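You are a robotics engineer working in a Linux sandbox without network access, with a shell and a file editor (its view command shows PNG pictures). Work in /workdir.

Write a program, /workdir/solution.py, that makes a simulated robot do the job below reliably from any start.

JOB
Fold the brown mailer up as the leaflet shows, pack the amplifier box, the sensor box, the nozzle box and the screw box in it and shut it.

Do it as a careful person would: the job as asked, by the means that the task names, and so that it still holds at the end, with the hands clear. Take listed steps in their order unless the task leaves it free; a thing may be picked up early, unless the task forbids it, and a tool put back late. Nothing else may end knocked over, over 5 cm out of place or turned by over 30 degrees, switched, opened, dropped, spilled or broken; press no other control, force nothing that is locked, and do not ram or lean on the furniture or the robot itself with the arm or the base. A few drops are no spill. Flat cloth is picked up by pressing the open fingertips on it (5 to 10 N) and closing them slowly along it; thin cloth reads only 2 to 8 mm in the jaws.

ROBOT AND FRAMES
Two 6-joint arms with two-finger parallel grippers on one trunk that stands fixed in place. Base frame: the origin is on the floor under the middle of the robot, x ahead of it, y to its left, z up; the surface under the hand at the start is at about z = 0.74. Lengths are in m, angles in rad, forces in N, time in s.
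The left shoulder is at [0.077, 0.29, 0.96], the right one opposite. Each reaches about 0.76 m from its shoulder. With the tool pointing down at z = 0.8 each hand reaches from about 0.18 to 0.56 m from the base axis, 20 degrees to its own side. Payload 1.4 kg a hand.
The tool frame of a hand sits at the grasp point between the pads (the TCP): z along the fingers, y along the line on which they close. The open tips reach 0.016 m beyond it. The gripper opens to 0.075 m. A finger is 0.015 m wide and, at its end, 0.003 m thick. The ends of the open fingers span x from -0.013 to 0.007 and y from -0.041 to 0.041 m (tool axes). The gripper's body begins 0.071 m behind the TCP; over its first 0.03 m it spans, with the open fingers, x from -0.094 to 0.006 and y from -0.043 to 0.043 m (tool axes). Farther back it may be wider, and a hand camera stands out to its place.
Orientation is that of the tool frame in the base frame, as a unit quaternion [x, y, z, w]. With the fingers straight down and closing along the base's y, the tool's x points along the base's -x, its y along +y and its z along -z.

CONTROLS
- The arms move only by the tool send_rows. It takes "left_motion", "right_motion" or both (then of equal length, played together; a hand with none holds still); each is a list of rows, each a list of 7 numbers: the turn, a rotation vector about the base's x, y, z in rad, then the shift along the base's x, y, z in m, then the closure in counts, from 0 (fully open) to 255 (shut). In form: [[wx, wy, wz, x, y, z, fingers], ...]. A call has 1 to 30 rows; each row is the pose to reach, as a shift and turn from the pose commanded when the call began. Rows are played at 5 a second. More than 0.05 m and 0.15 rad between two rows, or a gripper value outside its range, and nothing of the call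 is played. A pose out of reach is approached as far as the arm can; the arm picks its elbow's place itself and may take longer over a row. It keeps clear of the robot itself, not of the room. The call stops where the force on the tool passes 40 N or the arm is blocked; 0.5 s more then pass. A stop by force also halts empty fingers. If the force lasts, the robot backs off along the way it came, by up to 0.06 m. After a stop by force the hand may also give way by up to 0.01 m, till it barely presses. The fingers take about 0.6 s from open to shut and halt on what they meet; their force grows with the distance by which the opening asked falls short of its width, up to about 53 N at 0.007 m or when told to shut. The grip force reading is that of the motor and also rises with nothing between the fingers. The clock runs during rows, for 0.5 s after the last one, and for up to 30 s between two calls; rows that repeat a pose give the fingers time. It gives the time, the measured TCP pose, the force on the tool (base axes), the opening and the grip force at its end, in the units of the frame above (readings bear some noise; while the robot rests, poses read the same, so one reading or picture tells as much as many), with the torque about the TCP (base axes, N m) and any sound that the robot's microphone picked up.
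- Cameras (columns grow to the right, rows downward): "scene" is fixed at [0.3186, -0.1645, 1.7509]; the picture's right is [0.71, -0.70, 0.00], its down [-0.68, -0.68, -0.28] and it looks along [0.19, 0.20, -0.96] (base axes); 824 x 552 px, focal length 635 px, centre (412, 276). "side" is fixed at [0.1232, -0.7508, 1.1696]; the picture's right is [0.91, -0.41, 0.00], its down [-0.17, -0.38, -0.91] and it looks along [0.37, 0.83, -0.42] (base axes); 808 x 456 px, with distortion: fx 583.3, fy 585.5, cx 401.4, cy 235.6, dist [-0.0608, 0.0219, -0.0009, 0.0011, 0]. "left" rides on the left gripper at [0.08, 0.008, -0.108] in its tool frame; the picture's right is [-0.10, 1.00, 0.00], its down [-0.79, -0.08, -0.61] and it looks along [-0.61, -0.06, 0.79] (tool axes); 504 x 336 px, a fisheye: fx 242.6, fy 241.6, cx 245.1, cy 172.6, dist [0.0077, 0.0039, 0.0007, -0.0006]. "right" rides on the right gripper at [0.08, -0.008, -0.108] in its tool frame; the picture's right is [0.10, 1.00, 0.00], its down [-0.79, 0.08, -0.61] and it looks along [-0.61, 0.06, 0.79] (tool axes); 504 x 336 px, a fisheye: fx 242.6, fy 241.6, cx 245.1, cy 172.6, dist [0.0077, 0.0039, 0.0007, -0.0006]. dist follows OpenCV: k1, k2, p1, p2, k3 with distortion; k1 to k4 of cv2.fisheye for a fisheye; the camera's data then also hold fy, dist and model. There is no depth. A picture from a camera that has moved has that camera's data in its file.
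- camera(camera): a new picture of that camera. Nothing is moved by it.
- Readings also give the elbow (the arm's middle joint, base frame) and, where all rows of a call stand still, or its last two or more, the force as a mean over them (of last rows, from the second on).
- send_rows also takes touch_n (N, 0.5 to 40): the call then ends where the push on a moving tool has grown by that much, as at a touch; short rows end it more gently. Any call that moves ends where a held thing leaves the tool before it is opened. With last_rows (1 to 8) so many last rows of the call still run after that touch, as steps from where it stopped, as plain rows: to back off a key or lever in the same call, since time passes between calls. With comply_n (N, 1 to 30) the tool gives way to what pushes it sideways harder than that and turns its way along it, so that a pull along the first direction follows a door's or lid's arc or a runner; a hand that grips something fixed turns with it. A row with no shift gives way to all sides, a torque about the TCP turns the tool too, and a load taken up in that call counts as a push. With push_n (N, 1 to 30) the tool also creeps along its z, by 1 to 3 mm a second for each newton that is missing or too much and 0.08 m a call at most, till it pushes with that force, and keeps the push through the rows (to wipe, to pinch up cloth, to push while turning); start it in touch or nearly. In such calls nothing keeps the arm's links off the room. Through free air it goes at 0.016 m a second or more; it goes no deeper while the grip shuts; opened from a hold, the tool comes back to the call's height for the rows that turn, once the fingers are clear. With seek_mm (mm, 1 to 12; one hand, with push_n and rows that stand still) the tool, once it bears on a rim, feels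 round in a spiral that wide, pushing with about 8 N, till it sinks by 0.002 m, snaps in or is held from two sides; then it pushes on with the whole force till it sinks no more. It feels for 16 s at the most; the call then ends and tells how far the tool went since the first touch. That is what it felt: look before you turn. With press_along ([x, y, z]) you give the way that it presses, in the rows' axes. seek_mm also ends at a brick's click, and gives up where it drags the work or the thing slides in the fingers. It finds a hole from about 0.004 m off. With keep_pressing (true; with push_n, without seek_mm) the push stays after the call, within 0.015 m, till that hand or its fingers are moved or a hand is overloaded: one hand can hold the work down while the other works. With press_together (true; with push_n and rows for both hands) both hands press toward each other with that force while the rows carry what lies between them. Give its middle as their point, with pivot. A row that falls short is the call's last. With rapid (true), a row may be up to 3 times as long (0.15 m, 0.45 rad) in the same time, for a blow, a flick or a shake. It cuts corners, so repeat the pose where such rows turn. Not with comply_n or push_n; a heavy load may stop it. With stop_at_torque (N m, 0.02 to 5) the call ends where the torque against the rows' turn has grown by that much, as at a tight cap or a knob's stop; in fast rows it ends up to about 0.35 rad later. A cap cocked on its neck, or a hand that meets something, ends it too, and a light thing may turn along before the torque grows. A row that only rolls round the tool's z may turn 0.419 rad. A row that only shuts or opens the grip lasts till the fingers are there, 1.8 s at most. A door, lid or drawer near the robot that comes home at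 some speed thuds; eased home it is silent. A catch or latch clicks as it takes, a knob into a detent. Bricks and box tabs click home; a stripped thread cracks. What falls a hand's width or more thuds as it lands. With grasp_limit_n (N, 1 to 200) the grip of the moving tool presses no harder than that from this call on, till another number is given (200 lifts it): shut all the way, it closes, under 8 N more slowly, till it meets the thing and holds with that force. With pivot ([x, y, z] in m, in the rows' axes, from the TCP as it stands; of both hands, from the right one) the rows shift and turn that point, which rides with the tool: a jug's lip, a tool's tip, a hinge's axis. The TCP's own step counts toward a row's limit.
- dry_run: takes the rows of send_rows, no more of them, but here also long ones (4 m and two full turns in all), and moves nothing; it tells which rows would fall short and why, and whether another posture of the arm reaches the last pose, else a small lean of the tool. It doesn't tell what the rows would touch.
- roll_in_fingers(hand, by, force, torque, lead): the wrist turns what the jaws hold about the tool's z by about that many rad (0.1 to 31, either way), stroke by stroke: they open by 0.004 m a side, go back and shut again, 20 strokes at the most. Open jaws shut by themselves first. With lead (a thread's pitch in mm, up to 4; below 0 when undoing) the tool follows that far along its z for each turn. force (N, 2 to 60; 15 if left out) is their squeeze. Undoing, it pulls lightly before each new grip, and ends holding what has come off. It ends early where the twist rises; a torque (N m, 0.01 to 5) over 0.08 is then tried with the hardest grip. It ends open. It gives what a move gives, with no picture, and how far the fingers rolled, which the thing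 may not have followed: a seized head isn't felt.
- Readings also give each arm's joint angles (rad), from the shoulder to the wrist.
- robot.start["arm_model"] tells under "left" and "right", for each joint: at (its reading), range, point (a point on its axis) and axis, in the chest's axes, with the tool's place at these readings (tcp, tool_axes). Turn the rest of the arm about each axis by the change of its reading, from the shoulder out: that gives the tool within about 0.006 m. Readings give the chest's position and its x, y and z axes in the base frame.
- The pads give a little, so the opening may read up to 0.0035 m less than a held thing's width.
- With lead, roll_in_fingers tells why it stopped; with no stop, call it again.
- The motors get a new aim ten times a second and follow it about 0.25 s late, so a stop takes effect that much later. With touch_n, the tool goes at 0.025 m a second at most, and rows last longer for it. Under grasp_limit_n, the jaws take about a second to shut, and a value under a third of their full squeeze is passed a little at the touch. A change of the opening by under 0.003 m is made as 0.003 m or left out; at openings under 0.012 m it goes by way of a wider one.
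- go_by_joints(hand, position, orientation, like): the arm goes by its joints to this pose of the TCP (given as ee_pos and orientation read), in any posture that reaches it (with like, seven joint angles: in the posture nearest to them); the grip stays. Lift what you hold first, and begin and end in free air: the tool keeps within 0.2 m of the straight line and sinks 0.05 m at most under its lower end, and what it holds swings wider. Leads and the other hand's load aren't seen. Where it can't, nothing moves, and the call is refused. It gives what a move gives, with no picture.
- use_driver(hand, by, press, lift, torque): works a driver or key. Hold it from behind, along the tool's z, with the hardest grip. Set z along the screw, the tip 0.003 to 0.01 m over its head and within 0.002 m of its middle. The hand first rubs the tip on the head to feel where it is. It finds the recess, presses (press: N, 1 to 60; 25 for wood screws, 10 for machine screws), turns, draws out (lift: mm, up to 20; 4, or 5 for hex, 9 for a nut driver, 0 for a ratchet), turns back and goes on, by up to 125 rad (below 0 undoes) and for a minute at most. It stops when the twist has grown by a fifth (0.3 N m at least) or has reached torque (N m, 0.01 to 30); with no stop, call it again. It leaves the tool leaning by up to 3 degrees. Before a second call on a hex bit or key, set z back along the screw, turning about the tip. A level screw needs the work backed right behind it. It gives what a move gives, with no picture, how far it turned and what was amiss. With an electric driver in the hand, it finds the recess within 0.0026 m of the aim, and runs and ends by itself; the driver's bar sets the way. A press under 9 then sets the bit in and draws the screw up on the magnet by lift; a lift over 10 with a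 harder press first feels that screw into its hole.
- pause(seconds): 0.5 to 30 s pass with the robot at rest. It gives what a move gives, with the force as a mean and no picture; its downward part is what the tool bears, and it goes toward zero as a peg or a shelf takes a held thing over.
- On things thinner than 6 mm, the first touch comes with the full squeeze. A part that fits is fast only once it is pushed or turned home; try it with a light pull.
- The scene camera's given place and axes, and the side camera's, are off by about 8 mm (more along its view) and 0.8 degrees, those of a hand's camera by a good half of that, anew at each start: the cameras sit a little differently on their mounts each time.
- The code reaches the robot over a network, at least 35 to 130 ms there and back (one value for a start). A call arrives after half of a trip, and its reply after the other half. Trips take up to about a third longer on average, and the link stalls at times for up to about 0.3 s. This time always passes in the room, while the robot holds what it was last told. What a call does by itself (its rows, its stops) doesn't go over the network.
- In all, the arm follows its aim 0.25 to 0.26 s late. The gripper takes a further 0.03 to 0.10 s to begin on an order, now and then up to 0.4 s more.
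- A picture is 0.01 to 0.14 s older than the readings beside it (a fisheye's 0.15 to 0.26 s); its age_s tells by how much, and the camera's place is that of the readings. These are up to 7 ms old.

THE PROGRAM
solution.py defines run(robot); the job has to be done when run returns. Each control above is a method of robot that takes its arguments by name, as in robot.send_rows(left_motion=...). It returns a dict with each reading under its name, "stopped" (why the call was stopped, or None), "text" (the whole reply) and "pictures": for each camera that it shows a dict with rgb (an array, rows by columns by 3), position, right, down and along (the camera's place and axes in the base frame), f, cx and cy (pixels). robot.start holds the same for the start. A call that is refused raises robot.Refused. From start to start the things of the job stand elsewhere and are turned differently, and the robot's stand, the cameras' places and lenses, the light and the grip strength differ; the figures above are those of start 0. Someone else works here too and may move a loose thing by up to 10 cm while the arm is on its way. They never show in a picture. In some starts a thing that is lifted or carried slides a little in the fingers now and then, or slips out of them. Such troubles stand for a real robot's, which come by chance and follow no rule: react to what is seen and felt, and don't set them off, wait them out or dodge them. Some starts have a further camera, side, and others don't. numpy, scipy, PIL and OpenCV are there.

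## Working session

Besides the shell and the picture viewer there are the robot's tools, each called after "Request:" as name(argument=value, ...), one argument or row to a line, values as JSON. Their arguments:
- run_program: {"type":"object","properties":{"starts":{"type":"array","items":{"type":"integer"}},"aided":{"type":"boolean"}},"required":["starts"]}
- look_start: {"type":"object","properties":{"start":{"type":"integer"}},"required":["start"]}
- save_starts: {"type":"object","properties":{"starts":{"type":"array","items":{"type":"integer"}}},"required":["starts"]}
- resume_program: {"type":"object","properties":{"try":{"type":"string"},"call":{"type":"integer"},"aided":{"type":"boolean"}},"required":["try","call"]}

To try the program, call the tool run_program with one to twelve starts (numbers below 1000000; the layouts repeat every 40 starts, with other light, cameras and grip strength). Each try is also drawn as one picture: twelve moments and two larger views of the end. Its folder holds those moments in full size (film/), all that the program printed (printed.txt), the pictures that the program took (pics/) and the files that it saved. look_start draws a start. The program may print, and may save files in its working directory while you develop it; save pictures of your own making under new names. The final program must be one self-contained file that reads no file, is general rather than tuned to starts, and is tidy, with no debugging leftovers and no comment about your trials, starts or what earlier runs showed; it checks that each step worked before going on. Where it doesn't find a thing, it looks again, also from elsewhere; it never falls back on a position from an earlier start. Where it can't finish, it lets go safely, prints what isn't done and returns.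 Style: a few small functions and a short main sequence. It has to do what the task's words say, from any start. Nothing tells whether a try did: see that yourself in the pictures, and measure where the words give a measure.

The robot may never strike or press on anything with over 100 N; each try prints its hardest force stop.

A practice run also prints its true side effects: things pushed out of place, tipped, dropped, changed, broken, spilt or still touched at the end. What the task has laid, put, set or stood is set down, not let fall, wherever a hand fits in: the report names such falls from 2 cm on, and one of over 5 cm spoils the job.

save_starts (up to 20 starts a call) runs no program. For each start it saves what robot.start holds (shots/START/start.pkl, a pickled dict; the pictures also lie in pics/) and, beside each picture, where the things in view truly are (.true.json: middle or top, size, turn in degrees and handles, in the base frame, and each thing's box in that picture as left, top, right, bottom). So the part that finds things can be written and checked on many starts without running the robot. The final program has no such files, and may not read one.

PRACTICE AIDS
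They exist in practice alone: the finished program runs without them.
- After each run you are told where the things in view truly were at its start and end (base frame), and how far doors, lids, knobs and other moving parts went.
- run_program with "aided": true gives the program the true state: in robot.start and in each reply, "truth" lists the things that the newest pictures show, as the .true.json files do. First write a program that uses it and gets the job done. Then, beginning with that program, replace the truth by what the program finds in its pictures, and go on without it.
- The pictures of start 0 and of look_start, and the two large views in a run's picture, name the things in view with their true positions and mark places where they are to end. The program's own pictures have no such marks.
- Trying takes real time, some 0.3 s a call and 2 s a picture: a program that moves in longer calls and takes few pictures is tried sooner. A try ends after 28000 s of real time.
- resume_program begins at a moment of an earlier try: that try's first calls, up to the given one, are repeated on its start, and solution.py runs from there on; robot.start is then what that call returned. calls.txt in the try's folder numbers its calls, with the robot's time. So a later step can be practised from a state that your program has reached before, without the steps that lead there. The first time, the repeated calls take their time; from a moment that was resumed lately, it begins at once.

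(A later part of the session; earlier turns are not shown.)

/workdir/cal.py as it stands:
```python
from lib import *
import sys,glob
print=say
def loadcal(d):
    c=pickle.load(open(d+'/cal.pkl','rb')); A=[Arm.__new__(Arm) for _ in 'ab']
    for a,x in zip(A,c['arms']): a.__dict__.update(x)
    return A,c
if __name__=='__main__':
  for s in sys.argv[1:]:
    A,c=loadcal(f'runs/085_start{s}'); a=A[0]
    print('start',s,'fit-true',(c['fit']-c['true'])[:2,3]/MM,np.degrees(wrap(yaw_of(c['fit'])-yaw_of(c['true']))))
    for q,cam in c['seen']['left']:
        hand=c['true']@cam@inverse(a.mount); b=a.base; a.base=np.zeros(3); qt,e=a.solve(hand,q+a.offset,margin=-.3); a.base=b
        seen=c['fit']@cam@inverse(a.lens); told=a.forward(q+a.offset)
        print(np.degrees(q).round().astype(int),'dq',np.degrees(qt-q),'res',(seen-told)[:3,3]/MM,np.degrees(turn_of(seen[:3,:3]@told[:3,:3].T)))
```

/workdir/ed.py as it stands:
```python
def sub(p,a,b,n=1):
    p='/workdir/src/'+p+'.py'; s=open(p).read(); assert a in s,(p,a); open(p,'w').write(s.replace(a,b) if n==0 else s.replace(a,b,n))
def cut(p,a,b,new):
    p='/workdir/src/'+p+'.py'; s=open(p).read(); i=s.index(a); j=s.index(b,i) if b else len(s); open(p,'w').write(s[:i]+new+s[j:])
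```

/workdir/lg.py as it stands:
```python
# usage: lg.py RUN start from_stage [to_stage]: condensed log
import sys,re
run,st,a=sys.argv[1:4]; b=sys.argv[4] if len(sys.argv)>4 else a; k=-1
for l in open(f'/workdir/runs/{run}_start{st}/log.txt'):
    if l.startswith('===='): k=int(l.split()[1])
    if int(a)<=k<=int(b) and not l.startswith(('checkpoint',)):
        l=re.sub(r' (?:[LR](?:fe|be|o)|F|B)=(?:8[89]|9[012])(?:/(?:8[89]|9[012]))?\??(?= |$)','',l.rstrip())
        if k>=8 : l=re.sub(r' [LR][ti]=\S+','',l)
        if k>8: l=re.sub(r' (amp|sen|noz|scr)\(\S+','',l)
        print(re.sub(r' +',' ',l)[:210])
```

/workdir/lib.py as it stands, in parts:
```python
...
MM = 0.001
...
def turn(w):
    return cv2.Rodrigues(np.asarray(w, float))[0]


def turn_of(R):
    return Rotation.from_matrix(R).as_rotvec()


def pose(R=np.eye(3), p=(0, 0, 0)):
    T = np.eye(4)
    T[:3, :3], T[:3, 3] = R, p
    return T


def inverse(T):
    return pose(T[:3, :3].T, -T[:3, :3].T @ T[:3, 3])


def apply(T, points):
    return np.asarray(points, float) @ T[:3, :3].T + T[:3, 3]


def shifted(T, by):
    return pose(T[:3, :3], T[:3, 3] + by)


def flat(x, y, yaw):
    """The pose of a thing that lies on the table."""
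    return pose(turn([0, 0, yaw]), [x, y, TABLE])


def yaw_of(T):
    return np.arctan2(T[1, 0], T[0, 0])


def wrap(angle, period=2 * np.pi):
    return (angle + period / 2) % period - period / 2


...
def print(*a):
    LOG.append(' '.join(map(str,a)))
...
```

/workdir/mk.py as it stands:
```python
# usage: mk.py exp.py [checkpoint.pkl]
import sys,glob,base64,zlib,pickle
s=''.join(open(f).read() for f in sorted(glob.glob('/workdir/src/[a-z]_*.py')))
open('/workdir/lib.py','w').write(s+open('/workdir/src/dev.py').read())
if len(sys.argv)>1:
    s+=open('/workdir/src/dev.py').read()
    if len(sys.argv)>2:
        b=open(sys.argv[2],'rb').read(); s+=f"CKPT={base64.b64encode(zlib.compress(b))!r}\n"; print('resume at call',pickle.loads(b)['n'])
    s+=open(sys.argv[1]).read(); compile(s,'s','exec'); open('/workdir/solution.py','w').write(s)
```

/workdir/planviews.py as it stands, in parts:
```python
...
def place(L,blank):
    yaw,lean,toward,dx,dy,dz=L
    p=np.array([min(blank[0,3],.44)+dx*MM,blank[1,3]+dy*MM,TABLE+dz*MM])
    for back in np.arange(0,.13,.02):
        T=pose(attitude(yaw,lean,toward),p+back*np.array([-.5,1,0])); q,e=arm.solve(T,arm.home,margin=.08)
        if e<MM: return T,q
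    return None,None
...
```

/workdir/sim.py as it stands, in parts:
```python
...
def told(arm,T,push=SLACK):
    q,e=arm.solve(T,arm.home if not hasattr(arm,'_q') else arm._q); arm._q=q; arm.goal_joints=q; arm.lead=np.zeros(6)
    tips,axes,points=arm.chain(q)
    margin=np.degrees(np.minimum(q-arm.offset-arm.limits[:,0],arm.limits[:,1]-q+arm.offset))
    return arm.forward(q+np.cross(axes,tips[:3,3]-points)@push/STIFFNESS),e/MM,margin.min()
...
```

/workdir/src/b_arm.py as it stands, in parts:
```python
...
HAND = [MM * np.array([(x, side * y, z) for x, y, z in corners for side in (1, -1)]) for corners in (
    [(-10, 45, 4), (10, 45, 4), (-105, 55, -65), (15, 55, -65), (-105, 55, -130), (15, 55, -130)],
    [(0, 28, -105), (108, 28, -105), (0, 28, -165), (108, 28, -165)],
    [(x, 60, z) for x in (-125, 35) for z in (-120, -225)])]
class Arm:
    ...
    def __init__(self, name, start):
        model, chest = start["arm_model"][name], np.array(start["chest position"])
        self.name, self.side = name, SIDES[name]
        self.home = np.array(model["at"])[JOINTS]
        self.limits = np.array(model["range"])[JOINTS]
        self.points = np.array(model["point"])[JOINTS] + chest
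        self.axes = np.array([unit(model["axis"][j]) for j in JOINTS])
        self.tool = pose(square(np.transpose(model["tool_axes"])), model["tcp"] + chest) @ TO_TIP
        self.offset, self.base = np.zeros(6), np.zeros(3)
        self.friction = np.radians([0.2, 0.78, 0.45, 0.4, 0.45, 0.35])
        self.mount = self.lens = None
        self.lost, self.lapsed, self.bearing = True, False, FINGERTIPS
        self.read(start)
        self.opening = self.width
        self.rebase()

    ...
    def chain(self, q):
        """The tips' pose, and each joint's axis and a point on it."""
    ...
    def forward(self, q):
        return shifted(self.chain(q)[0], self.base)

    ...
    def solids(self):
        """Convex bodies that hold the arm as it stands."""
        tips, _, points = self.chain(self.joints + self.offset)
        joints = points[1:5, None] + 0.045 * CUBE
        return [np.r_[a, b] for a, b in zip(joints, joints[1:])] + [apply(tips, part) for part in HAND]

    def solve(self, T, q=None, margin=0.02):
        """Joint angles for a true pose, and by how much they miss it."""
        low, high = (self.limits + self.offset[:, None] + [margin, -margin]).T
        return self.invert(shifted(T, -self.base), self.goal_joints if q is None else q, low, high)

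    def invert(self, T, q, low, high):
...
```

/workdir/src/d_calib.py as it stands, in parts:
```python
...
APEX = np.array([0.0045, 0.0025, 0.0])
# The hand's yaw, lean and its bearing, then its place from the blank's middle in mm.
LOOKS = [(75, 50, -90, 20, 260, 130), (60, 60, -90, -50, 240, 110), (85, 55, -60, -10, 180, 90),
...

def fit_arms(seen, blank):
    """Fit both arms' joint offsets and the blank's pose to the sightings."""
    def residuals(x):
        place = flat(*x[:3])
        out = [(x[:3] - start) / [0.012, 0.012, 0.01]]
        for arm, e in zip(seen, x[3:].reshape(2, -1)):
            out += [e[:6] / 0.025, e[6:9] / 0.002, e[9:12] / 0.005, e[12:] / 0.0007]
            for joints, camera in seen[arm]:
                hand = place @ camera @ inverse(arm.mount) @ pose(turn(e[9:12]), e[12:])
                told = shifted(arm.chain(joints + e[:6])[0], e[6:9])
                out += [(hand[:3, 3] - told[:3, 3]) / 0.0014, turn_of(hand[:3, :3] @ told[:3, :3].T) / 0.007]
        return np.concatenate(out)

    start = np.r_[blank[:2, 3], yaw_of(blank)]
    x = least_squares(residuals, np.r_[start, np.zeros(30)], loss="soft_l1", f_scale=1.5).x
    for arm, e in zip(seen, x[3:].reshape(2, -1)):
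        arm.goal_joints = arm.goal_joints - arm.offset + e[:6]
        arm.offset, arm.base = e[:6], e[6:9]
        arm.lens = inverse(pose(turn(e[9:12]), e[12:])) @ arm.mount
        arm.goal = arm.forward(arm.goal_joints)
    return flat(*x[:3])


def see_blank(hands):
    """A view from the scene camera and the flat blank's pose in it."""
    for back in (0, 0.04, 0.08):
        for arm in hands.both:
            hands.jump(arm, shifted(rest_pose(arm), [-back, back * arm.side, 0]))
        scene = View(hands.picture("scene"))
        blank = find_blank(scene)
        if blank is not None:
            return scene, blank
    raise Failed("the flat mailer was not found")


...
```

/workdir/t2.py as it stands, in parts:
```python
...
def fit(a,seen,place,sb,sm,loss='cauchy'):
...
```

```bash
cd /workdir; cat > t7.py <<'E'
from t2 import *
D=[]
for s in (0,2,3,5,7,9):
    A,c=loadcal(f'runs/087_start{s}')
    for a in A:
        x,n,r=fit(a,c['seen'][a.name],c['true'],.02,.002,'soft_l1'); seen=c['seen'][a.name]
        for k,(q,cam) in enumerate(seen):
            T,ax,pt=a.chain(q+x[:6]); J=np.r_[np.cross(ax,T[:3,3]-pt).T,ax.T]
            prev=seen[k-1][0] if k else q
            g=np.array([0,0,-1.]); com=[(pt[1]+pt[2])/2,(pt[2]+pt[3])/2,apply(T,[-0.03,0,-0.13])]
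            tau=[[np.cross(ax[j],com[m]-pt[j])@g*(j<=(1,2,5)[m]) for j in range(6)] for m in range(3)]
            D.append(dict(s=s,side=a.side,k=k,q=q,r=r[k]*np.r_[[.0012]*3,[.006]*3],J=J,sg=np.sign(q-prev),tau=np.array(tau),T=T))
pickle.dump(D,open('/tmp/D.pkl','wb'))
for d in D:
    if d['s'] in (0,2,7) and d['side']==1: print(d['s'],d['k'],np.degrees(d['q']).round().astype(int),d['sg'].astype(int),d['r'][:3]/MM,np.degrees(d['r'][3:]),'dq',np.round(np.degrees(np.linalg.lstsq(d['J']*np.r_[1,1,1,.2,.2,.2][:,None],d['r']*np.r_[1,1,1,.2,.2,.2],rcond=None)[0]),1))
R=np.array([d['r'] for d in D]); print('rms',np.sqrt((R[:,:3]**2).mean(0))/MM,np.degrees(np.sqrt((R[:,3:]**2).mean(0))))
E
python3 t7.py
```

```text
0 0 [-15  44  88  65  43  52] [0 0 0 0 0 0] [ 0.8 -0.   1.2] [-0.3 -0.8  0.3] dq [-0.1 -0.5  0.8 -1.1 -0.5  0.1]
0 1 [-16  44 105  58  34  30] [-1 -1  1 -1 -1 -1] [ 1.3 -1.3  0.6] [-0.2 -0.7 -0.1] dq [ 0.2 -0.1  0.  -0.5 -0.4 -0.1]
0 2 [ -4  28 141 -20  42  95] [ 1 -1  1 -1  1  1] [ 0.3 -0.2  0.7] [-0.4 -0.3  0.1] dq [-0.   0.2  0.3 -1.2 -0.3  0.5]
0 3 [ 28  21 163 -54  64 110] [ 1 -1  1 -1  1  1] [0.4 2.3 0.2] [ 0.  -0.2 -0.1] dq [-0.6 -0.2  0.1  0.2 -0.5 -0.6]
0 4 [ 51  28  92  35  98 100] [ 1  1 -1  1  1 -1] [ 0.5  0.4 -2.9] [ 0.5 -0.   0.1] dq [ 0.1  0.4 -0.2  0.1  0.3  0. ]
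0 5 [ 42  57  50  56 103  96] [-1  1 -1  1  1 -1] [-0.8 -0.4 -2.4] [ 0.4 -0.1 -0. ] dq [ 0.2  0.2  0.2 -0.2  0.4  0. ]
0 6 [ 32  67  34  83  95 107] [-1  1 -1  1 -1  1] [-1.7  1.2 -0.8] [ 0.7 -0.5  0.4] dq [ 0.3 -1.5  3.  -1.5  0.9  0.7]
0 7 [ 63  48  56  66 107  17] [ 1 -1  1 -1  1 -1] [-1.5  1.1 -4.7] [0.8 0.2 0. ] dq [ 0.2  0.8 -0.3  0.5  0.2  0.2]
0 8 [ 38  29 100  31 106 -54] [-1 -1  1 -1 -1 -1] [-0.4 -0.5  0.4] [ 0.1 -0.3  0.2] dq [ 0.2 -0.   0.1 -0.1  0.4  0.3]
0 9 [ 23  47  68  80  71 -69] [-1  1 -1  1 -1 -1] [ 2.6 -1.3 -0.2] [ 0.4 -0.6  0.3] dq [ 0.2  0.1 -0.4 -0.4  0.5  0.7]
0 10 [ 11  34  84  48  37 -27] [-1 -1  1 -1 -1  1] [-1.  -1.1  1.2] [0.4 0.  0. ] dq [ 0.3 -0.3 -0.   0.2  0.5  0.3]
0 11 [ 23  39  83  39  87 -17] [ 1  1 -1 -1  1  1] [-0.   1.   1.2] [-0.  -0.   0.1] dq [-0.1 -0.2  0.1  0.1 -0.  -0. ]
0 12 [ 15  47  48  81  99 -16] [-1  1 -1  1  1  1] [-0.2 -1.6  2.5] [-0.3 -0.3  0.2] dq [ 0.1 -0.3 -0.1  0.1 -0.2  0.4]
0 13 [ 15 -32 154   9  79 -44] [-1 -1  1 -1 -1 -1] [ 0.1  0.8 -0.1] [-0.1 -0.1  0.1] dq [-0.3 -0.1  0.1 -0.1 -0.2 -0.1]
2 0 [-2 37 99 45 41 72] [0 0 0 0 0 0] [-0.7  0.1  0.8] [-0.1 -0.3  0.2] dq [-0.  -0.5  0.6 -0.6 -0.1  0.2]
2 1 [ -1  36 119  27  31  60] [ 1 -1  1 -1 -1 -1] [1.3 0.8 0.9] [-0.1 -0.   0.2] dq [-0.2 -0.  -0.2  0.1 -0.1  0.1]
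2 2 [ 11  28 145 -36  52 111] [ 1 -1  1 -1  1  1] [ 0.1  0.8 -0.2] [-0.1  0.2  0.2] dq [-0.1  0.   0.   0.1 -0.1  0.2]
2 3 [ 58  47  61  49 101 106] [ 1  1 -1  1  1 -1] [-2.   1.4 -5.1] [ 1.  -0.  -0.2] dq [ 0.2  0.4  0.1  0.3  0.5 -0.2]
2 4 [ 48  74  21  73 104 101] [-1  1 -1  1  1 -1] [ 0.9 -2.5  3.9] [-0.2 -1.4  0.1] dq [ 0.4 -2.7  4.8 -3.1  1.   0.3]
2 5 [ 68  57  40  75 108  22] [ 1 -1  1  1  1 -1] [-1.5  0.4 -4. ] [ 0.7 -0.2 -0.1] dq [ 0.3  0.6 -0.3  0.3  0.4  0.2]
2 6 [ 47  43  78  43 108 -45] [-1 -1  1 -1  1 -1] [ 1.3  0.2 -1.7] [0.2 0.1 0.2] dq [-0.1  0.6 -0.6  0.2  0.1  0.1]
2 7 [ 32  54  56  82  69 -60] [-1  1 -1  1 -1 -1] [ 1.6 -1.7 -0.6] [-0.  -0.4  0.5] dq [ 0.1  0.1 -0.1 -0.5  0.1  0.6]
2 8 [ 22  37  81  35  41 -10] [-1 -1  1 -1 -1  1] [-1.2 -2.2  1. ] [ 0.4 -0.  -0. ] dq [ 0.4 -0.1 -0.2  0.3  0.5  0.2]
2 9 [33 50 64 46 90 -7] [ 1  1 -1  1  1  1] [0.8 0.7 0.5] [0.1 0.  0. ] dq [-0.1  0.2 -0.5  0.4  0.1 -0.1]
2 10 [ 22  49  49  83 100  -8] [-1 -1 -1  1  1 -1] [0.1 0.4 1.2] [-0.2 -0.1  0.2] dq [-0.1 -0.2 -0.   0.  -0.2  0.1]
2 11 [ 40 -19 148   2  98 -28] [ 1 -1  1 -1 -1 -1] [-0.9  0.2  0.2] [ 0.2 -0.1 -0.2] dq [ 0.1 -0.3  0.1  0.2  0.1 -0.2]
7 0 [ -2  37 100  45  40  72] [0 0 0 0 0 0] [-0.3 -1.3 -1.5] [-0.4 -0.9  0.2] dq [ 0.1 -0.3  1.3 -2.1 -0.5  0.3]
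7 1 [  0  36 119  27  31  60] [ 1 -1  1 -1 -1 -1] [0.6 0.7 2. ] [-0.2 -0.1  0. ] dq [-0.2 -0.2 -0.2  0.4 -0.2 -0.2]
7 2 [ 12  28 145 -36  52 112] [ 1 -1  1 -1  1  1] [1.5 0.6 0.8] [-0.3  0.1  0.1] dq [-0.2  0.2 -0.3  0.  -0.4  0.2]
7 3 [ 58  48  59  50 101 106] [ 1  1 -1  1  1 -1] [ 0.1  0.1 -3.4] [ 0.7 -0.2  0.2] dq [ 0.2  0.6 -0.6  0.4  0.6  0.2]
7 4 [ 48  74  17  74 104 101] [-1  1 -1  1  1 -1] [-1.5  1.2 -1.2] [ 0.4 -0.3  0.3] dq [ 0.2 -6.4 13.3 -6.7  0.6  0.4]
7 5 [ 69  59  38  77 108  22] [ 1 -1  1  1  1 -1] [-0.1  0.3 -2.5] [ 0.4 -0.  -0. ] dq [ 0.1  0.6 -0.5  0.3  0.2  0.1]
7 6 [ 47  44  77  44 108 -45] [-1 -1  1 -1  1 -1] [-0.2  0.3  1.5] [0.3 0.2 0.1] dq [ 0.   0.2 -0.8  1.   0.1  0.1]
7 7 [ 32  54  56  82  68 -60] [-1  1 -1  1 -1 -1] [ 1.4 -1.5 -1.2] [-0.1 -1.   0.3] dq [ 0.2 -0.8  1.3 -1.7  0.3  0.6]
7 8 [23 37 80 35 41 -9] [-1 -1  1 -1 -1  1] [-2.7 -1.2  1.4] [ 0.4 -0.1 -0.2] dq [ 0.4 -0.4  0.1  0.4  0.4 -0. ]
7 9 [33 50 63 46 91 -7] [ 1  1 -1  1  1  1] [ 0.4 -0.2  1.8] [-0.2 -0.  -0.1] dq [-0.1 -0.1 -0.2  0.2 -0.2 -0.1]
7 10 [ 22  49  48  83 100  -8] [-1 -1 -1  1  1 -1] [ 0.8 -0.8  2.8] [-0.1 -0.   0.2] dq [ 0.   0.5 -1.5  1.  -0.1  0.2]
7 11 [ 40 -18 147   3  99 -28] [ 1 -1  1 -1 -1 -1] [-0.7  1.8 -0.8] [-0.2 -0.1 -0.1] dq [-0.4 -0.5  0.7 -0.4 -0.5 -0.3]
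rms [1.1 1.2 1.4] [0.4 0.4 0.2]
```

```bash
cd /workdir; cat > t7.py <<'E'
from cal import *
def fit(a,seen,place,tilt,sag):
    def res(e):
        out=[e[:3]/.01,e[3:6]/.05,e[6:9]/.02,e[9:12]/.01,e[12:15]/.002,e[15:17]/tilt,e[17:19]/sag]
        for q,cam in seen:
            T,ax,pt=a.chain(q+e[:6]); g=np.array([0,0,-1.]); c=apply(T,[-.03,0,-.13])
            dq=np.zeros(6); dq[1]=e[17]*np.cross(ax[1],c+pt[2]+pt[3]-3*pt[1])@g/.6; dq[2]=e[18]*np.cross(ax[2],c+pt[3]-2*pt[2])@g/.5
            hand=place@cam@inverse(a.mount)@pose(turn(e[9:12]),e[12:15])
            R=turn([e[15],e[16],0]); told=pose(R,a.points[1]-R@a.points[1]+e[6:9])@a.chain(q+e[:6]+dq)[0]
            out+=[(hand-told)[:3,3]/.0012,turn_of(hand[:3,:3]@told[:3,:3].T)/.006]
        return np.concatenate(out)
    x=least_squares(res,np.zeros(19),loss='soft_l1',x_scale=.01).x
    return x,res(x)[19:].reshape(-1,6)*np.r_[[1.2]*3,[.34]*3]
for tilt,sag in ((1e-6,1e-6),(.02,1e-6),(1e-6,.02),(.02,.02)):
  R=[]
  for s in (0,2,3,5,7,9):
    A,c=loadcal(f'runs/087_start{s}')
    for a in A:
        x,r=fit(a,c['seen'][a.name],c['true'],tilt,sag); R.append(r)
        if tilt>.01 and sag>.01: print('  ',s,a.name[0],np.degrees(x[:6]),x[6:9]/MM,'tilt',np.degrees(x[15:17]),'sag',np.degrees(x[17:19]))
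  R=np.concatenate(R); print(tilt,sag,np.sqrt((R**2).mean(0)).round(2).tolist())
E
python3 t7.py
```

```text
1e-06 1e-06 [1.07, 1.18, 1.49, 0.39, 0.35, 0.19]
0.02 1e-06 [0.97, 1.13, 0.97, 0.23, 0.29, 0.19]
1e-06 0.02 [1.03, 1.14, 1.39, 0.37, 0.36, 0.19]
   0 l [ 0.3  0.2 -0.2 -3.6 -0.6  3.9] [-14.6   7.   -1.5] tilt [ 0.3 -0.9] sag [0.2 0.2]
   0 r [-0.   1.1 -0.1  2.   1.4  0.9] [ 7.6  2.6 -3.3] tilt [ 0.1 -1.1] sag [-0.   0.2]
   2 l [-0.5  0.6  0.3 -2.9 -0.9  2.5] [-12.3   1.4   0.6] tilt [ 0.4 -0.7] sag [-0.1  0.2]
   2 r [ 1.3  0.1 -0.2 -0.2  2.7  0.1] [ 0.4 -1.3 -2.9] tilt [ 0.1 -0.5] sag [0.1 0.4]
   3 l [-1.3  0.8 -0.3  3.  -2.9  3.2] [ 8.6  2.6 -6.7] tilt [ 0.2 -0.9] sag [-0.1  0. ]
   3 r [ 0.5  0.2 -0.4  2.9  0.6 -0.5] [12.5 -2.6 -6.5] tilt [-0.2 -0.5] sag [0.  0.2]
   5 l [-0.8  0.4 -0.4 -3.3 -2.  -1. ] [-16.6  -0.3  -1.8] tilt [ 0.1 -0.9] sag [0.2 0.2]
   5 r [-0.   0.5 -0.2 -1.2 -1.2  0.9] [-2.8 -5.1 -2.4] tilt [-0.2 -0.8] sag [0.1 0.1]
   7 l [-0.2  0.3  0.   0.9  0.1 -0.4] [ 5.1 -1.3 -1.6] tilt [ 0.2 -0.8] sag [0.2 0.3]
   7 r [ 0.3  0.1  0.3 -1.8  0.4  1.6] [-3.4 -2.  -1.2] tilt [ 0.5 -0.7] sag [0.  0.8]
   9 l [ 0.4  0.2 -0.5  3.6 -0.   0.9] [14.9  3.9 -5. ] tilt [ 0.  -0.2] sag [0.  0.2]
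   9 r [-0.   0.3  0.1  0.1  1.6  1.4] [-3.8  2.9 -4.5] tilt [-0. -1.] sag [0.2 0. ]
0.02 0.02 [0.96, 1.1, 0.87, 0.22, 0.3, 0.18]
```

```bash
cd /workdir; grep -n "\.base" src/*.py *.py | grep -v "^lib\|^solution" | cut -c1-150; python3 - <<'E'
from ed import *
sub('b_arm',"self.offset, self.base = np.zeros(6), np.zeros(3)","self.offset, self.base = np.zeros(6), np.eye(4)")
sub('b_arm',"return shifted(self.chain(q)[0], self.base)","return self.base @ self.chain(q)[0]")
sub('b_arm',"self.invert(shifted(T, -self.base), self","self.invert(inverse(self.base) @ T, self")
sub('b_arm','''        return [np.r_[a, b] for a, b in zip(joints, joints[1:])] + [apply(tips, part) for part in HAND]''',
'''        links = [np.r_[a, b] for a, b in zip(joints, joints[1:])]
        return [apply(self.base, solid) for solid in links + [apply(tips, part) for part in HAND]]''')
cut('d_calib','def fit_arms','def see_blank','''def fit_arms(seen, blank):
    """Fit the blank's pose and both arms' errors to the sightings: the joints' offsets, a shift and
    a tilt of the shoulder, and the camera's seat. The shoulder makes up for most of the wrist's error."""
    def errors(arm, e):
        tilt = turn([*e[9:11], 0])
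        base = pose(tilt, arm.points[1] - tilt @ arm.points[1] + e[6:9] + [0.235 * e[3], 0, 0])
        return e[:6] + [0.45 * e[4], 0, 0, 0, 0, 0], base, pose(turn(e[11:14]), e[14:]) @ arm.mount

    def residuals(x):
        place = flat(*x[:3])
        out = [(x[:3] - start) / [0.012, 0.012, 0.014]]
        for arm, e in zip(seen, x[3:].reshape(2, -1)):
            offset, base, lens = errors(arm, e)
            out.append(e / ERROR_SIZES)
            for joints, camera in seen[arm]:
                hand, told = place @ camera @ inverse(lens), base @ arm.chain(joints + offset)[0]
                out += [(hand[:3, 3] - told[:3, 3]) / 0.0012, turn_of(hand[:3, :3] @ told[:3, :3].T) / 0.005]
        return np.concatenate(out)

    start = np.r_[blank[:2, 3], yaw_of(blank)]
    x = least_squares(residuals, np.r_[start, 0 * ERROR_SIZES, 0 * ERROR_SIZES], loss="soft_l1", f_scale=2).x
    for arm, e in zip(seen, x[3:].reshape(2, -1)):
        told = arm.goal_joints - arm.offset
        arm.offset, arm.base, arm.lens = errors(arm, e)
        arm.goal_joints = told + arm.offset
        arm.goal = arm.forward(arm.goal_joints)
    return flat(*x[:3])


''')
sub('d_calib','''# The hand's yaw''','''ERROR_SIZES = np.repeat([0.008, 0.012, 0.045, 0.003, 0.014, 0.005, 0.001], [1, 2, 3, 3, 2, 3, 3])
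# The hand's yaw''')
E
python3 mk.py; cat > t7.py <<'E'
from cal import *
for s in (0,2,3,5,7,9):
    A,c=loadcal(f'runs/087_start{s}'); seen={a:c['seen'][a.name] for a in A}
    f=fit_arms(seen,c['blank'])
    print(s,'scene-true',(c['blank']-c['true'])[:2,3]/MM,'fit-true',(f-c['true'])[:2,3]/MM,'%.1f'%np.degrees(wrap(yaw_of(f)-yaw_of(c['true']))))
    for a in A:
        e=np.array([(f@cm@inverse(a.lens))[:3,3]-a.forward(q+a.offset)[:3,3] for q,cm in seen[a]])/MM
        print('    ',np.sqrt((e**2).mean(0)),'%.1f'%np.abs(e).max(),np.degrees(a.offset),np.degrees(turn_of(a.base[:3,:3])))
E
python3 t7.py
```

```text
src/b_arm.py:27:        self.offset, self.base = np.zeros(6), np.zeros(3)
src/b_arm.py:63:        return shifted(self.chain(q)[0], self.base)
src/b_arm.py:77:        return self.invert(shifted(T, -self.base), self.goal_joints if q is None else q, low, high)
src/d_calib.py:112:        arm.offset, arm.base = e[:6], e[6:9]
cal.py:13:        hand=c['true']@cam@inverse(a.mount); b=a.base; a.base=np.zeros(3); qt,e=a.solve(hand,q+a.offset,margin=-.3); a.base=b
sim.py:34:    T,ax,pt=arm.chain(q); pt=pt+arm.base; c=pt[4]-.0395*ax[4]
0 scene-true [ -8.5 -22.4] fit-true [ 0.3 -3.2] 0.3
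     [1.  0.9 0.8] 2.0 [-0.1  0.7 -0.1 -3.6 -0.7  3.9] [ 0.3 -0.9  0. ]
     [0.8 1.  0.5] 2.0 [0.3 1.1 0.1 2.  1.4 0.9] [ 0.1 -1.1  0. ]
2 scene-true [ 1.  -9.4] fit-true [-0.2 -1.1] -0.2
     [0.9 1.4 1.7] 5.6 [-0.3  0.5  0.5 -2.8 -0.8  2.6] [ 0.4 -0.8  0. ]
     [0.7 1.4 0.7] 4.1 [ 1.1  0.3 -0.  -0.2  2.6  0.1] [-0.  -0.5  0. ]
3 scene-true [-6.2  7.1] fit-true [ 1.5 -0.3] -0.1
     [0.7 0.9 0.4] 1.6 [-1.2  0.7 -0.2  2.9 -2.9  3.2] [ 0.1 -0.9  0. ]
     [0.8 1.  0.4] 2.4 [ 0.4  0.3 -0.3  2.9  0.6 -0.5] [-0.2 -0.5  0. ]
5 scene-true [-10.1   3.6] fit-true [1.6 0.8] -0.3
     [0.8 0.7 0.7] 1.9 [-0.6  0.9 -0.4 -3.3 -2.1 -1.2] [ 0.1 -0.9  0. ]
     [0.8 0.8 0.5] 1.7 [-0.4  0.9 -0.2 -1.2 -1.3  0.8] [-0.3 -0.8  0. ]
7 scene-true [ 4.6 -1.2] fit-true [-2.2 -0.1] -0.2
     [1.1 0.9 1.4] 3.5 [-0.1  0.9  0.1  0.8 -0.  -0.5] [ 0.2 -0.8  0. ]
     [2.1 2.  1.8] 6.0 [-0.   0.1  0.8 -1.5  0.2  1.6] [ 0.3 -0.7  0. ]
9 scene-true [  2.2 -17.9] fit-true [ 1.9 -0.5] 0.5
     [0.9 1.  0.7] 1.9 [-0.1  0.3 -0.3  3.6 -0.   0.9] [ 0.  -0.2  0. ]
     [0.9 1.  0.5] 1.9 [ 0.5  0.8 -0.  -0.   1.6  1.4] [-0.1 -1.   0. ]
```

```bash
cd /workdir
sed -i 's/pt=pt+arm.base;/pt=apply(arm.base,pt);/' sim.py; cat src/h_sides.py src/j_close.py; python3 lg.py 085 4 6; python3 lg.py 085 6 6
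```

```text
# ---------------------------------------------------------------- ears and side walls, lid away from the robot

def astride(mailer, side, inward, forward):
    """The attitude of a hand that comes from one side, with its closing line across the side wall."""
    return mailer.place[:3, :3] @ turn([-side * np.radians(inward), 0, 0]) @ attitude(0, forward, 0)


def aside(mailer, T, side, v=230, z=170):
    """A pose moved out to one side of the mailer and up."""
    u = apply(inverse(mailer.place), T[:3, 3])[0]
    return pose(T[:3, :3], apply(mailer.place, [u, side * v * MM, z * MM]))


def hold_floor(hands, mailer, arm, opening):
    """Press on the floor with spread fingers, which also keep the front and back wall from leaning in."""
    T = at(mailer.place, 0, 24 * arm.side, 4, -90 * arm.side, 40, -90 * arm.side)
    hands.travel({arm: [(aside(mailer, T, arm.side), SHUT), above(back_off(T, 60), 70), above(T, 25)]})
    hands.move({arm: [above(T, 18), opening, *landing(T), 15 * DOWN]}, speed=0.07)


def leave_floor(hands, mailer, arm):
    T = arm.goal
    hands.move({arm: [SLACK, above(T, 8), 0.02, above(back_off(T, 60), 70), aside(mailer, T, arm.side)]}, speed=0.15)


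EAR_ARCS = {"front ear": [(-70, 90, 35, 90), (-30, 90, 35, 90), (15, 90, 35, 90), (60, 90, 38, 90), (95, 90, 42, 90),
                          (118, 90, 45, 85), (138, 90, 45, 80)],
            "back ear": [(-72, 0, 58, 90), (-30, 0, 58, 90), (15, 0, 58, 88), (60, 20, 56, 80), (95, 50, 54, 70),
                         (118, 72, 52, 63), (136, 82, 49, 59)]}


def fold_ear(hands, mailer, arm, name):
    side, ear = arm.side, (name, arm.side)
    end = 1 if name == "back ear" else -1
    path = [touch(mailer.bent({ear: angle}), ear, (74 * end, 129 * side),
                  mailer.place[:3, :3] @ attitude(-yaw * side, lean, -toward * side), 2 * (angle > -50))
            for angle, yaw, lean, toward in EAR_ARCS[name]]
    first, last = shifted(path[0][0], along(mailer.place, 0.014 * end, 0.004 * side, 0)), path[3][0]
    hands.move({arm: [(aside(mailer, first, side, 210, 110), SHUT), aside(mailer, first, side, 170, 40), first]}, speed=0.15)
    hands.move({arm: path}, speed=0.08)
    hands.robot.pause(seconds=15)
    hands.move({arm: [(path[-2][0], SLACK), path[-3][0], last]}, speed=0.06)
    hands.move({arm: [aside(mailer, last, side, 150, 45), aside(mailer, last, side, 200, 110)]}, speed=0.15)


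def right_walls(hands, mailer, arm):
    """Push the front and the back wall up till their ears stand on the floor."""
    side = arm.side
    for wall, end, yaw, lean in (("front", -1, 90, 40), ("back", 1, 0, 68)):
        R = mailer.place[:3, :3] @ attitude(-yaw * side, lean, -90 * side)
        ready, near, home = (touch(mailer.bent({wall: angle}), wall, (90 * end, 76 * side), R, force)
                             for angle, force in ((45, 0), (75, 0), (94, 4)))
        first = shifted(ready[0], along(mailer.place, 0.005 * end, 0, 0.008))
        hands.move({arm: [(aside(mailer, first, side, 200, 110), SHUT), aside(mailer, first, side, 140, 50), first]}, speed=0.15)
        hands.move({arm: [near, home, home[0], (first, SLACK)]}, speed=0.05)
        hands.move({arm: [aside(mailer, first, side, 140, 50), aside(mailer, first, side, 200, 110)]}, speed=0.15)


def rolled(mailer, side, outer, bend):
    return mailer.bent({("outer", side): outer, ("top", side): bend / 2, ("inner", side): bend / 2})


def lift_path(mailer, side, top, squeeze):
    shapes = [rolled(mailer, side, a - min(0.3 * a, 8), 2 * min(0.3 * a, 8)) for a in (0, 4, 9, 15, 22, 30, 38, 46) if a <= top]
    return edge_lift(astride(mailer, side, 9, 16), side, shapes, ("inner", side), (-8, side * 214.5),
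                     mailer.point("floor", -8, side * 93, 1.5), squeeze, 0.045)


# The three creases' angles, how far from the last one the upper fingertip pushes, the opening,
# the hand's lean inward and forward, and the push.
HOOK = [(2, 0, 0, 66, 0, 52, 5, 0), (2, 0, 0, 40, 0, 54, 5, 0), (6, 0, 0, 22, 0, 56, 8, 0), (20, 3, 6, 22, 0, 58, 10, 2),
        (40, 5, 10, 22, 10, 58, 14, 2.5), (65, 5, 10, 22, 35, 58, 18, 3), (88, 8, 10, 22, 45, 58, 22, 4)]
TUCK = [(90, 25, 12, 22, 45, 56, 24, 7), (90, 50, 12, 22, 45, 48, 26, 7.5), (90, 75, 12, 22, 45, 35, 26, 8), (90, 95, 15, 22, 45, 22, 26, 8.5),
        (90, 92, 45, 26, 36, 8, 28, 5), (90, 90, 75, 30, 20, 2, 32, 0)]


def side_path(mailer, side, rows):
    path, inner = [], ("inner", side)
    for *angles, reach, opening, lean, forward, force in rows:
        shape = mailer.bent(dict(zip((("outer", side), ("top", side), inner), angles)))
        R = astride(mailer, side, lean, forward)
        tip = shape.point(inner, 0, side * (158 + reach))
        path.append((pose(R, tip + R[:, 1] * side * opening * MM / 2), opening * MM, force * shape.normal(inner)))
    return path


def lift_side(hands, mailer, arm, rounds=((38, 9.5), (46, 9))):
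    for top, squeeze in rounds:
        run_paths(hands, {arm: lift_path(mailer, arm.side, top, squeeze)})


def tuck_side(hands, mailer, arm):
    path = side_path(mailer, arm.side, HOOK + TUCK)
    first = shifted(path[0][0], along(mailer.place, 0, 0.012 * arm.side, 0))
    hands.travel({arm: [(above(first, 40), SHUT), above(first, 12)]})
    hands.move({arm: path}, speed=0.07)


def seat_wall(hands, mailer, arm):
    """Pinch the double wall and press on it with the palm, till its tabs click into the floor."""
    def hand(u, z, forward):
        return pose(astride(mailer, arm.side, 0, forward), apply(mailer.place, MM * np.array([u, 90 * arm.side, z])))

    home = hand(38, 13, 50)
    hands.move({arm: [(hand(15, 30, 38), 0.018, SLACK), hand(38, 26, 50), hand(38, 16, 50)]}, speed=0.05)
    hands.heard, arm.bearing = "", PALM
    for force in (24, 27, 30):
        hands.move({arm: [(home, 0.006, SLACK), SLACK, force * DOWN]})
        hands.move({arm: [(home, force * DOWN), 0.014, 0.014]})
        dbg(hands, 'pressed', (arm.name,))
        if hands.heard.count("click") > 1:
            break
    hands.move({arm: [(hand(38, 18, 50), SLACK), 0.04, hand(10, 85, 40), aside(mailer, hand(0, 0, 30), arm.side)]})
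    arm.bearing = FINGERTIPS
    return "click" in hands.heard


# ---------------------------------------------------------------- wings, flap and lid

def sideways(mailer, side, inward, forward, yaw=90):
    """The attitude of a hand that comes from one side, with its closing line across the front wall."""
    return mailer.place[:3, :3] @ turn([0, -np.radians(forward), 0]) @ attitude(-yaw * side, inward, -90 * side)


def near_finger(shape, panel, spot, R, side, opening, force):
    """A waypoint on which the finger nearer to the robot pushes a panel on, and into the jaws once it is past upright."""
    push = force * shape.bent({panel: min(shape.angles[panel], 95)}).normal(panel)
    return pose(R, shape.point(panel, *spot) + R[:, 1] * side * opening * MM / 2), opening * MM, push


def front_grip(mailer, arm):
    return pose(sideways(mailer, arm.side, 57, 0), apply(mailer.place, MM * np.array([-54, 48 * arm.side, 47])))


def hold_front(hands, mailer, arm):
    T = front_grip(mailer, arm)
    hands.travel({arm: [(above(back_off(T, 130), 60), 0.03), above(back_off(T, 20), 40)]})
    hands.move({arm: [T, SHUT, T, T, 12 * DOWN]}, speed=0.08)


def leave_front(hands, mailer, arm):
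    T = front_grip(mailer, arm)
    hands.move({arm: [SLACK, 0.025, above(back_off(T, 40), 15), above(back_off(T, 150), 40)]})


# The lid's angle and the wing's or flap's, the opening, the hand's lean inward and forward, its yaw, and the push.
WING = [(-18, 25, 70, 58, -5, 90, 0), (-18, 55, 60, 58, -5, 90, 1), (-18, 80, 45, 58, -8, 90, 3.5), (-20, 105, 47, 58, -10, 90, 5),
        (-20, 125, 39, 58, -12, 90, 6), (-18, 150, 24, 58, -14, 90, 5), (-16, 178, 3, 58, -14, 90, 2)]
WING_BACK = [(-14, 150, 30, 58, -14, 90, 0), (-16, 110, 60, 58, -10, 90, 0), (-18, 70, 60, 58, -5, 90, 0)]
FLAP = [(-30, 35, 60, 30, 15, 90, 0), (-5, 60, 70, 30, 12, 90, 2), (8, 72, 75, 30, 8, 90, 4), (14, 86, 75, 30, 4, 90, 6),
        (16, 100, 60, 30, 0, 90, 7), (20, 112, 47, 30, 0, 90, 6), (25, 122, 39, 30, 0, 90, 2)]


def lid_path(mailer, side, panel, spot, rows):
    return [near_finger(mailer.bent({"lid": lid, panel: angle}), panel, spot, sideways(mailer, side, *attitude_), side, opening, force)
            for lid, angle, opening, *attitude_, force in rows]


def wing_grip(mailer, side, lid, angle):
    shape, wing = mailer.bent({"lid": lid, ("wing", side): angle}), ("wing", side)
    R = shape.frame(wing)[:3, :3] @ turn([0, np.pi / 2, 0]) @ attitude(-90 * side, 55, -90 * side)
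    return pose(R, shape.point(wing, 156, 97 * side, 1.5))


def bend_wing(hands, mailer, arm):
    """Pinch a wing and wrench it round, so that it stays about half folded."""
    grip = lambda lid, angle: wing_grip(mailer, arm.side, lid, angle)
    first, last = grip(mailer.angles["lid"], 0), grip(-18, 60)
    hands.travel({arm: [(above(back_off(first, 130), 20), OPEN), back_off(first, 60)]})
    hands.move({arm: [first, 0.03, SHUT, first, *[grip(-18, angle) for angle in (20, 45, 70, 92, 112)]]})
    dbg(hands, 'wrenched', ('side', arm.name))
    hands.move({arm: [grip(-18, 85), last, 0.045, back_off(last, 75)]})


def fold_wing(hands, mailer, arm):
    side = arm.side
    path, back = (lid_path(mailer, side, ("wing", side), (166, 114 * side), rows) for rows in (WING, WING_BACK))
    first, last = path[0][0], back[-1][0]
    hands.travel({arm: [(back_off(first, 50), 0.07)]})
    hands.move({arm: path}, speed=0.08)
    dbg(hands, 'flat')
    hands.move({arm: back + [back_off(last, 60), above(back_off(last, 130), 40)]})


def wrench_path(mailer, side):
    return [(pose(sideways(mailer, side, 28, max(0, lid + flap)), shape.point("flap", 232, 33 * side, 1.5)), -force * shape.normal("lid"))
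            for lid, flap, force in ((mailer.angles["lid"], 0, 0), (-26, 28, 2), (-32, 55, 4), (-38, 80, 5), (-42, 104, 5), (-32, 60, 0))
            for shape in [mailer.bent({"lid": lid, "flap": flap})]]


def bend_flap(hands, mailer, arm):
    path = wrench_path(mailer, arm.side)
    first, last = path[0][0], path[-1][0]
    hands.travel({arm: [(above(back_off(first, 90), 10), OPEN), back_off(first, 60)]})
    hands.move({arm: [first, 0.03, (path[1][0], SHUT), path[1], *path[2:-1]]})
    dbg(hands, 'wrenched')
    hands.move({arm: [path[-1], 0.05, back_off(last, 70)]})


def carry_path(mailer, side):
    """Waypoints on which the jaws hold flap and lid in a V and take the flap's edge in behind the front wall."""
    path = []
    for lid, force in ((25, 3), (40, 5), (55, 5), (63, 5), (70, 5)):
        shape = mailer.bent({"lid": lid, "flap": 122})
        ends = shape.point("flap", 253, 30 * side), shape.point("lid", 181, 30 * side)
        path.append((pose(sideways(mailer, side, 30, 0.8 * (lid - 25)), np.mean(ends, 0)),
                     force * DOWN))
    return path


def shut_lid(hands, mailer, arm):
    side = arm.side
    path = lid_path(mailer, side, "flap", (253, 30 * side), FLAP)
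    hands.travel({arm: [(above(path[0][0], 45), 0.06)]})
    hands.move({arm: path}, speed=0.08)
    dbg(hands, 'V')
    leave_front(hands, mailer, hands.other(arm))
    hands.move({arm: carry_path(mailer, side)}, speed=0.06)
    dbg(hands, 'in')
    hands.move({arm: press_lid_path(mailer, side)}, speed=0.05)
    dbg(hands, 'shut')
    hands.robot.pause(seconds=20)
    hands.move({arm: [SLACK, above(arm.goal, 10)]}, speed=0.03)
    park(hands)


def press_lid_path(mailer, side):
    path = []
    for lid, opening, forward, force in ((71, 43, 22, 4), (73, 56, 4, 5), (82, 58, -3, 6), (90, 58, 0, 8), (90, 58, 0, 14)):
        shape, R = mailer.bent({"lid": lid}), sideways(mailer, side, 25, forward)
        path.append((pose(R, shape.point("lid", 181, 30 * side) - R[:, 1] * side * opening * MM / 2), opening * MM, force * shape.normal("lid")))
    return path
==== 6 roll_right t 546 real 824
[205] lifted: Rt=4 Ri=19 Ro=11 lid=-25 flap=-2? | ([0.39, 0.0, 0.741], 0.0, 0)
 left tip [ 8.4 25.5 4.2] goal [12.6 25.3 4. ] F [-1.4 5.3 22.5] w 40.0 g 0.2 rot 0.5
[208] tucked: Rt=21 Ri=136 lid=-25? flap=-2? | ([0.391, -0.003, 0.741], 0.0, 0)
 left tip [ 7.7 27. 4.4] goal [11.6 28.3 4. ] F [-2.3 4.7 22.9] w 40.0 g 0.1 rot 0.7
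 STOP 209 send_rows stopped in row 6 (right hand): the held thing left the tool; the commanded
[213] pressed: Rt=70 Ri=106 lid=-25? flap=-2? | ([0.399, -0.004, 0.741], 4.0, 0)
 left tip [ 6.3 25.1 4.1] goal [ 5.6 29. 4. ] F [-0.6 5.8 22.9] w 40.0 g 0.0 rot 0.9
 right tip [ 20.7 -96.7 5. ] goal [ 36.2 -87.2 13. ] F [-6.8 -0.8 33.6] w 14.0 g 3.6 rot 3.8
[216] pressed: Rt=73 Ri=100 lid=-25? flap=-2? | ([0.399, -0.004, 0.741], 4.0, 0)
 left tip [ 7.2 24.9 4.5] goal [ 5.6 29. 4. ] F [-0.5 5.5 22.8] w 40.0 g 0.0 rot 1.0
 right tip [ 19.7 -95.5 3.6] goal [ 36.2 -87.2 13. ] F [-6.5 -1.7 35.1] w 16.0 g 18.1 rot 3.8
 STOP 217 send_rows stopped in row 16 (right hand): the force on the tool passed its limit at 4
 STOP 218 send_rows stopped in row 10 (right hand): the force on the tool passed its limit at 4
[219] pressed: Rt=68 Ri=112 lid=-25? flap=-2? | ([0.408, 0.001, 0.743], 3.0, 1)
 left tip [ 1.1 13.5 9.2] goal [-4.1 24.6 4. ] F [ 2.1 0.7 -0.8] w 40.0 g 0.0 rot 3.3
[225] SEE q0.94 [413. 2.1] 3.2 err [12. -1.9] 0.2 lid=-22/-25? Lbe=87/88? Rbe=39/88? Ro=53/51 Rt=90/40 Ri=90/75
Traceback (most recent call last):
 File "solution.py", line 1761, in run
 m=STEPS[k](H,eye,m)
 File "solution.py", line 1593, in roll_right
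 return roll_side(hands, eye, mailer, hands.right, {})
 File "solution.py", line 1588, in roll_side
 raise Failed(f"the {arm.name} wall has not clicked in")
<run_path>.Failed: the right wall has not clicked in

==== 6 roll_right t 517 real 776
[201] lifted: Lbe=87 Ri=8 Rt=15 Rbe=87? Ro=10 lid=-23 flap=-2? Lfe=93 | ([0.416, -0.006, 0.741], -2.0, 0)
 left tip [-6.8 27. 1.7] goal [-2.4 28. 4. ] F [-1.2 4.8 21. ] w 39.8 g 0.1 rot 0.5
[204] tucked: Lbe=87 Ri=96 Rt=67 lid=-23? flap=-2? Lfe=93 | ([0.416, -0.007, 0.741], -2.0, 0)
 left tip [-7.8 26.9 1.2] goal [-2.5 29. 4. ] F [-0.7 3.3 19.1] w 39.8 g 0.1 rot 0.7
[208] pressed: Lbe=87 Ri=106 Rt=70 lid=-23? flap=-2? | ([0.416, -0.007, 0.741], -2.0, 0)
 left tip [-6.8 26.8 1.3] goal [-2.5 29. 4. ] F [-0.9 3.8 19.4] w 39.8 g 0.0 rot 0.5
 right tip [ 26. -91.4 3.7] goal [ 38.5 -84. 13. ] F [-2. 0.2 29.4] w 13.7 g 0.0 rot 2.5
[211] pressed: Lbe=87 Ri=106 Rt=70 lid=-23? flap=-2? | ([0.416, -0.007, 0.741], -2.0, 0)
 left tip [-6.8 26.8 1.3] goal [-2.5 29. 4. ] F [-0.7 3.8 19.5] w 39.8 g 0.0 rot 0.5
 right tip [ 26.5 -91.2 4.2] goal [ 38.5 -84. 13. ] F [-2.8 -0.4 32.9] w 13.7 g 0.0 rot 2.0
[214] pressed: Lbe=87 Ri=106 Rt=70 lid=-23? flap=-2? | ([0.416, -0.007, 0.741], -2.0, 0)
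 left tip [-6.4 26.6 1.4] goal [-2.5 29. 4. ] F [-1.1 3.5 19.2] w 39.8 g 0.1 rot 0.4
 right tip [ 26.3 -92.1 3.7] goal [ 38.5 -84. 13. ] F [-3.3 0.2 34.4] w 13.7 g 0.0 rot 2.0
[218] SEE q0.94 [414.3 -6.5] -1.3 err [-1.7 0.5] 0.7 lid=-20/-23? Lbe=90/87? Ro=53/51 Rt=90/39 Ri=90/65
Traceback (most recent call last):
 File "solution.py", line 1761, in run
 m=STEPS[k](H,eye,m)
 File "solution.py", line 1593, in roll_right
 return roll_side(hands, eye, mailer, hands.right, {})
 File "solution.py", line 1588, in roll_side
 raise Failed(f"the {arm.name} wall has not clicked in")
<run_path>.Failed: the right wall has not clicked in
```

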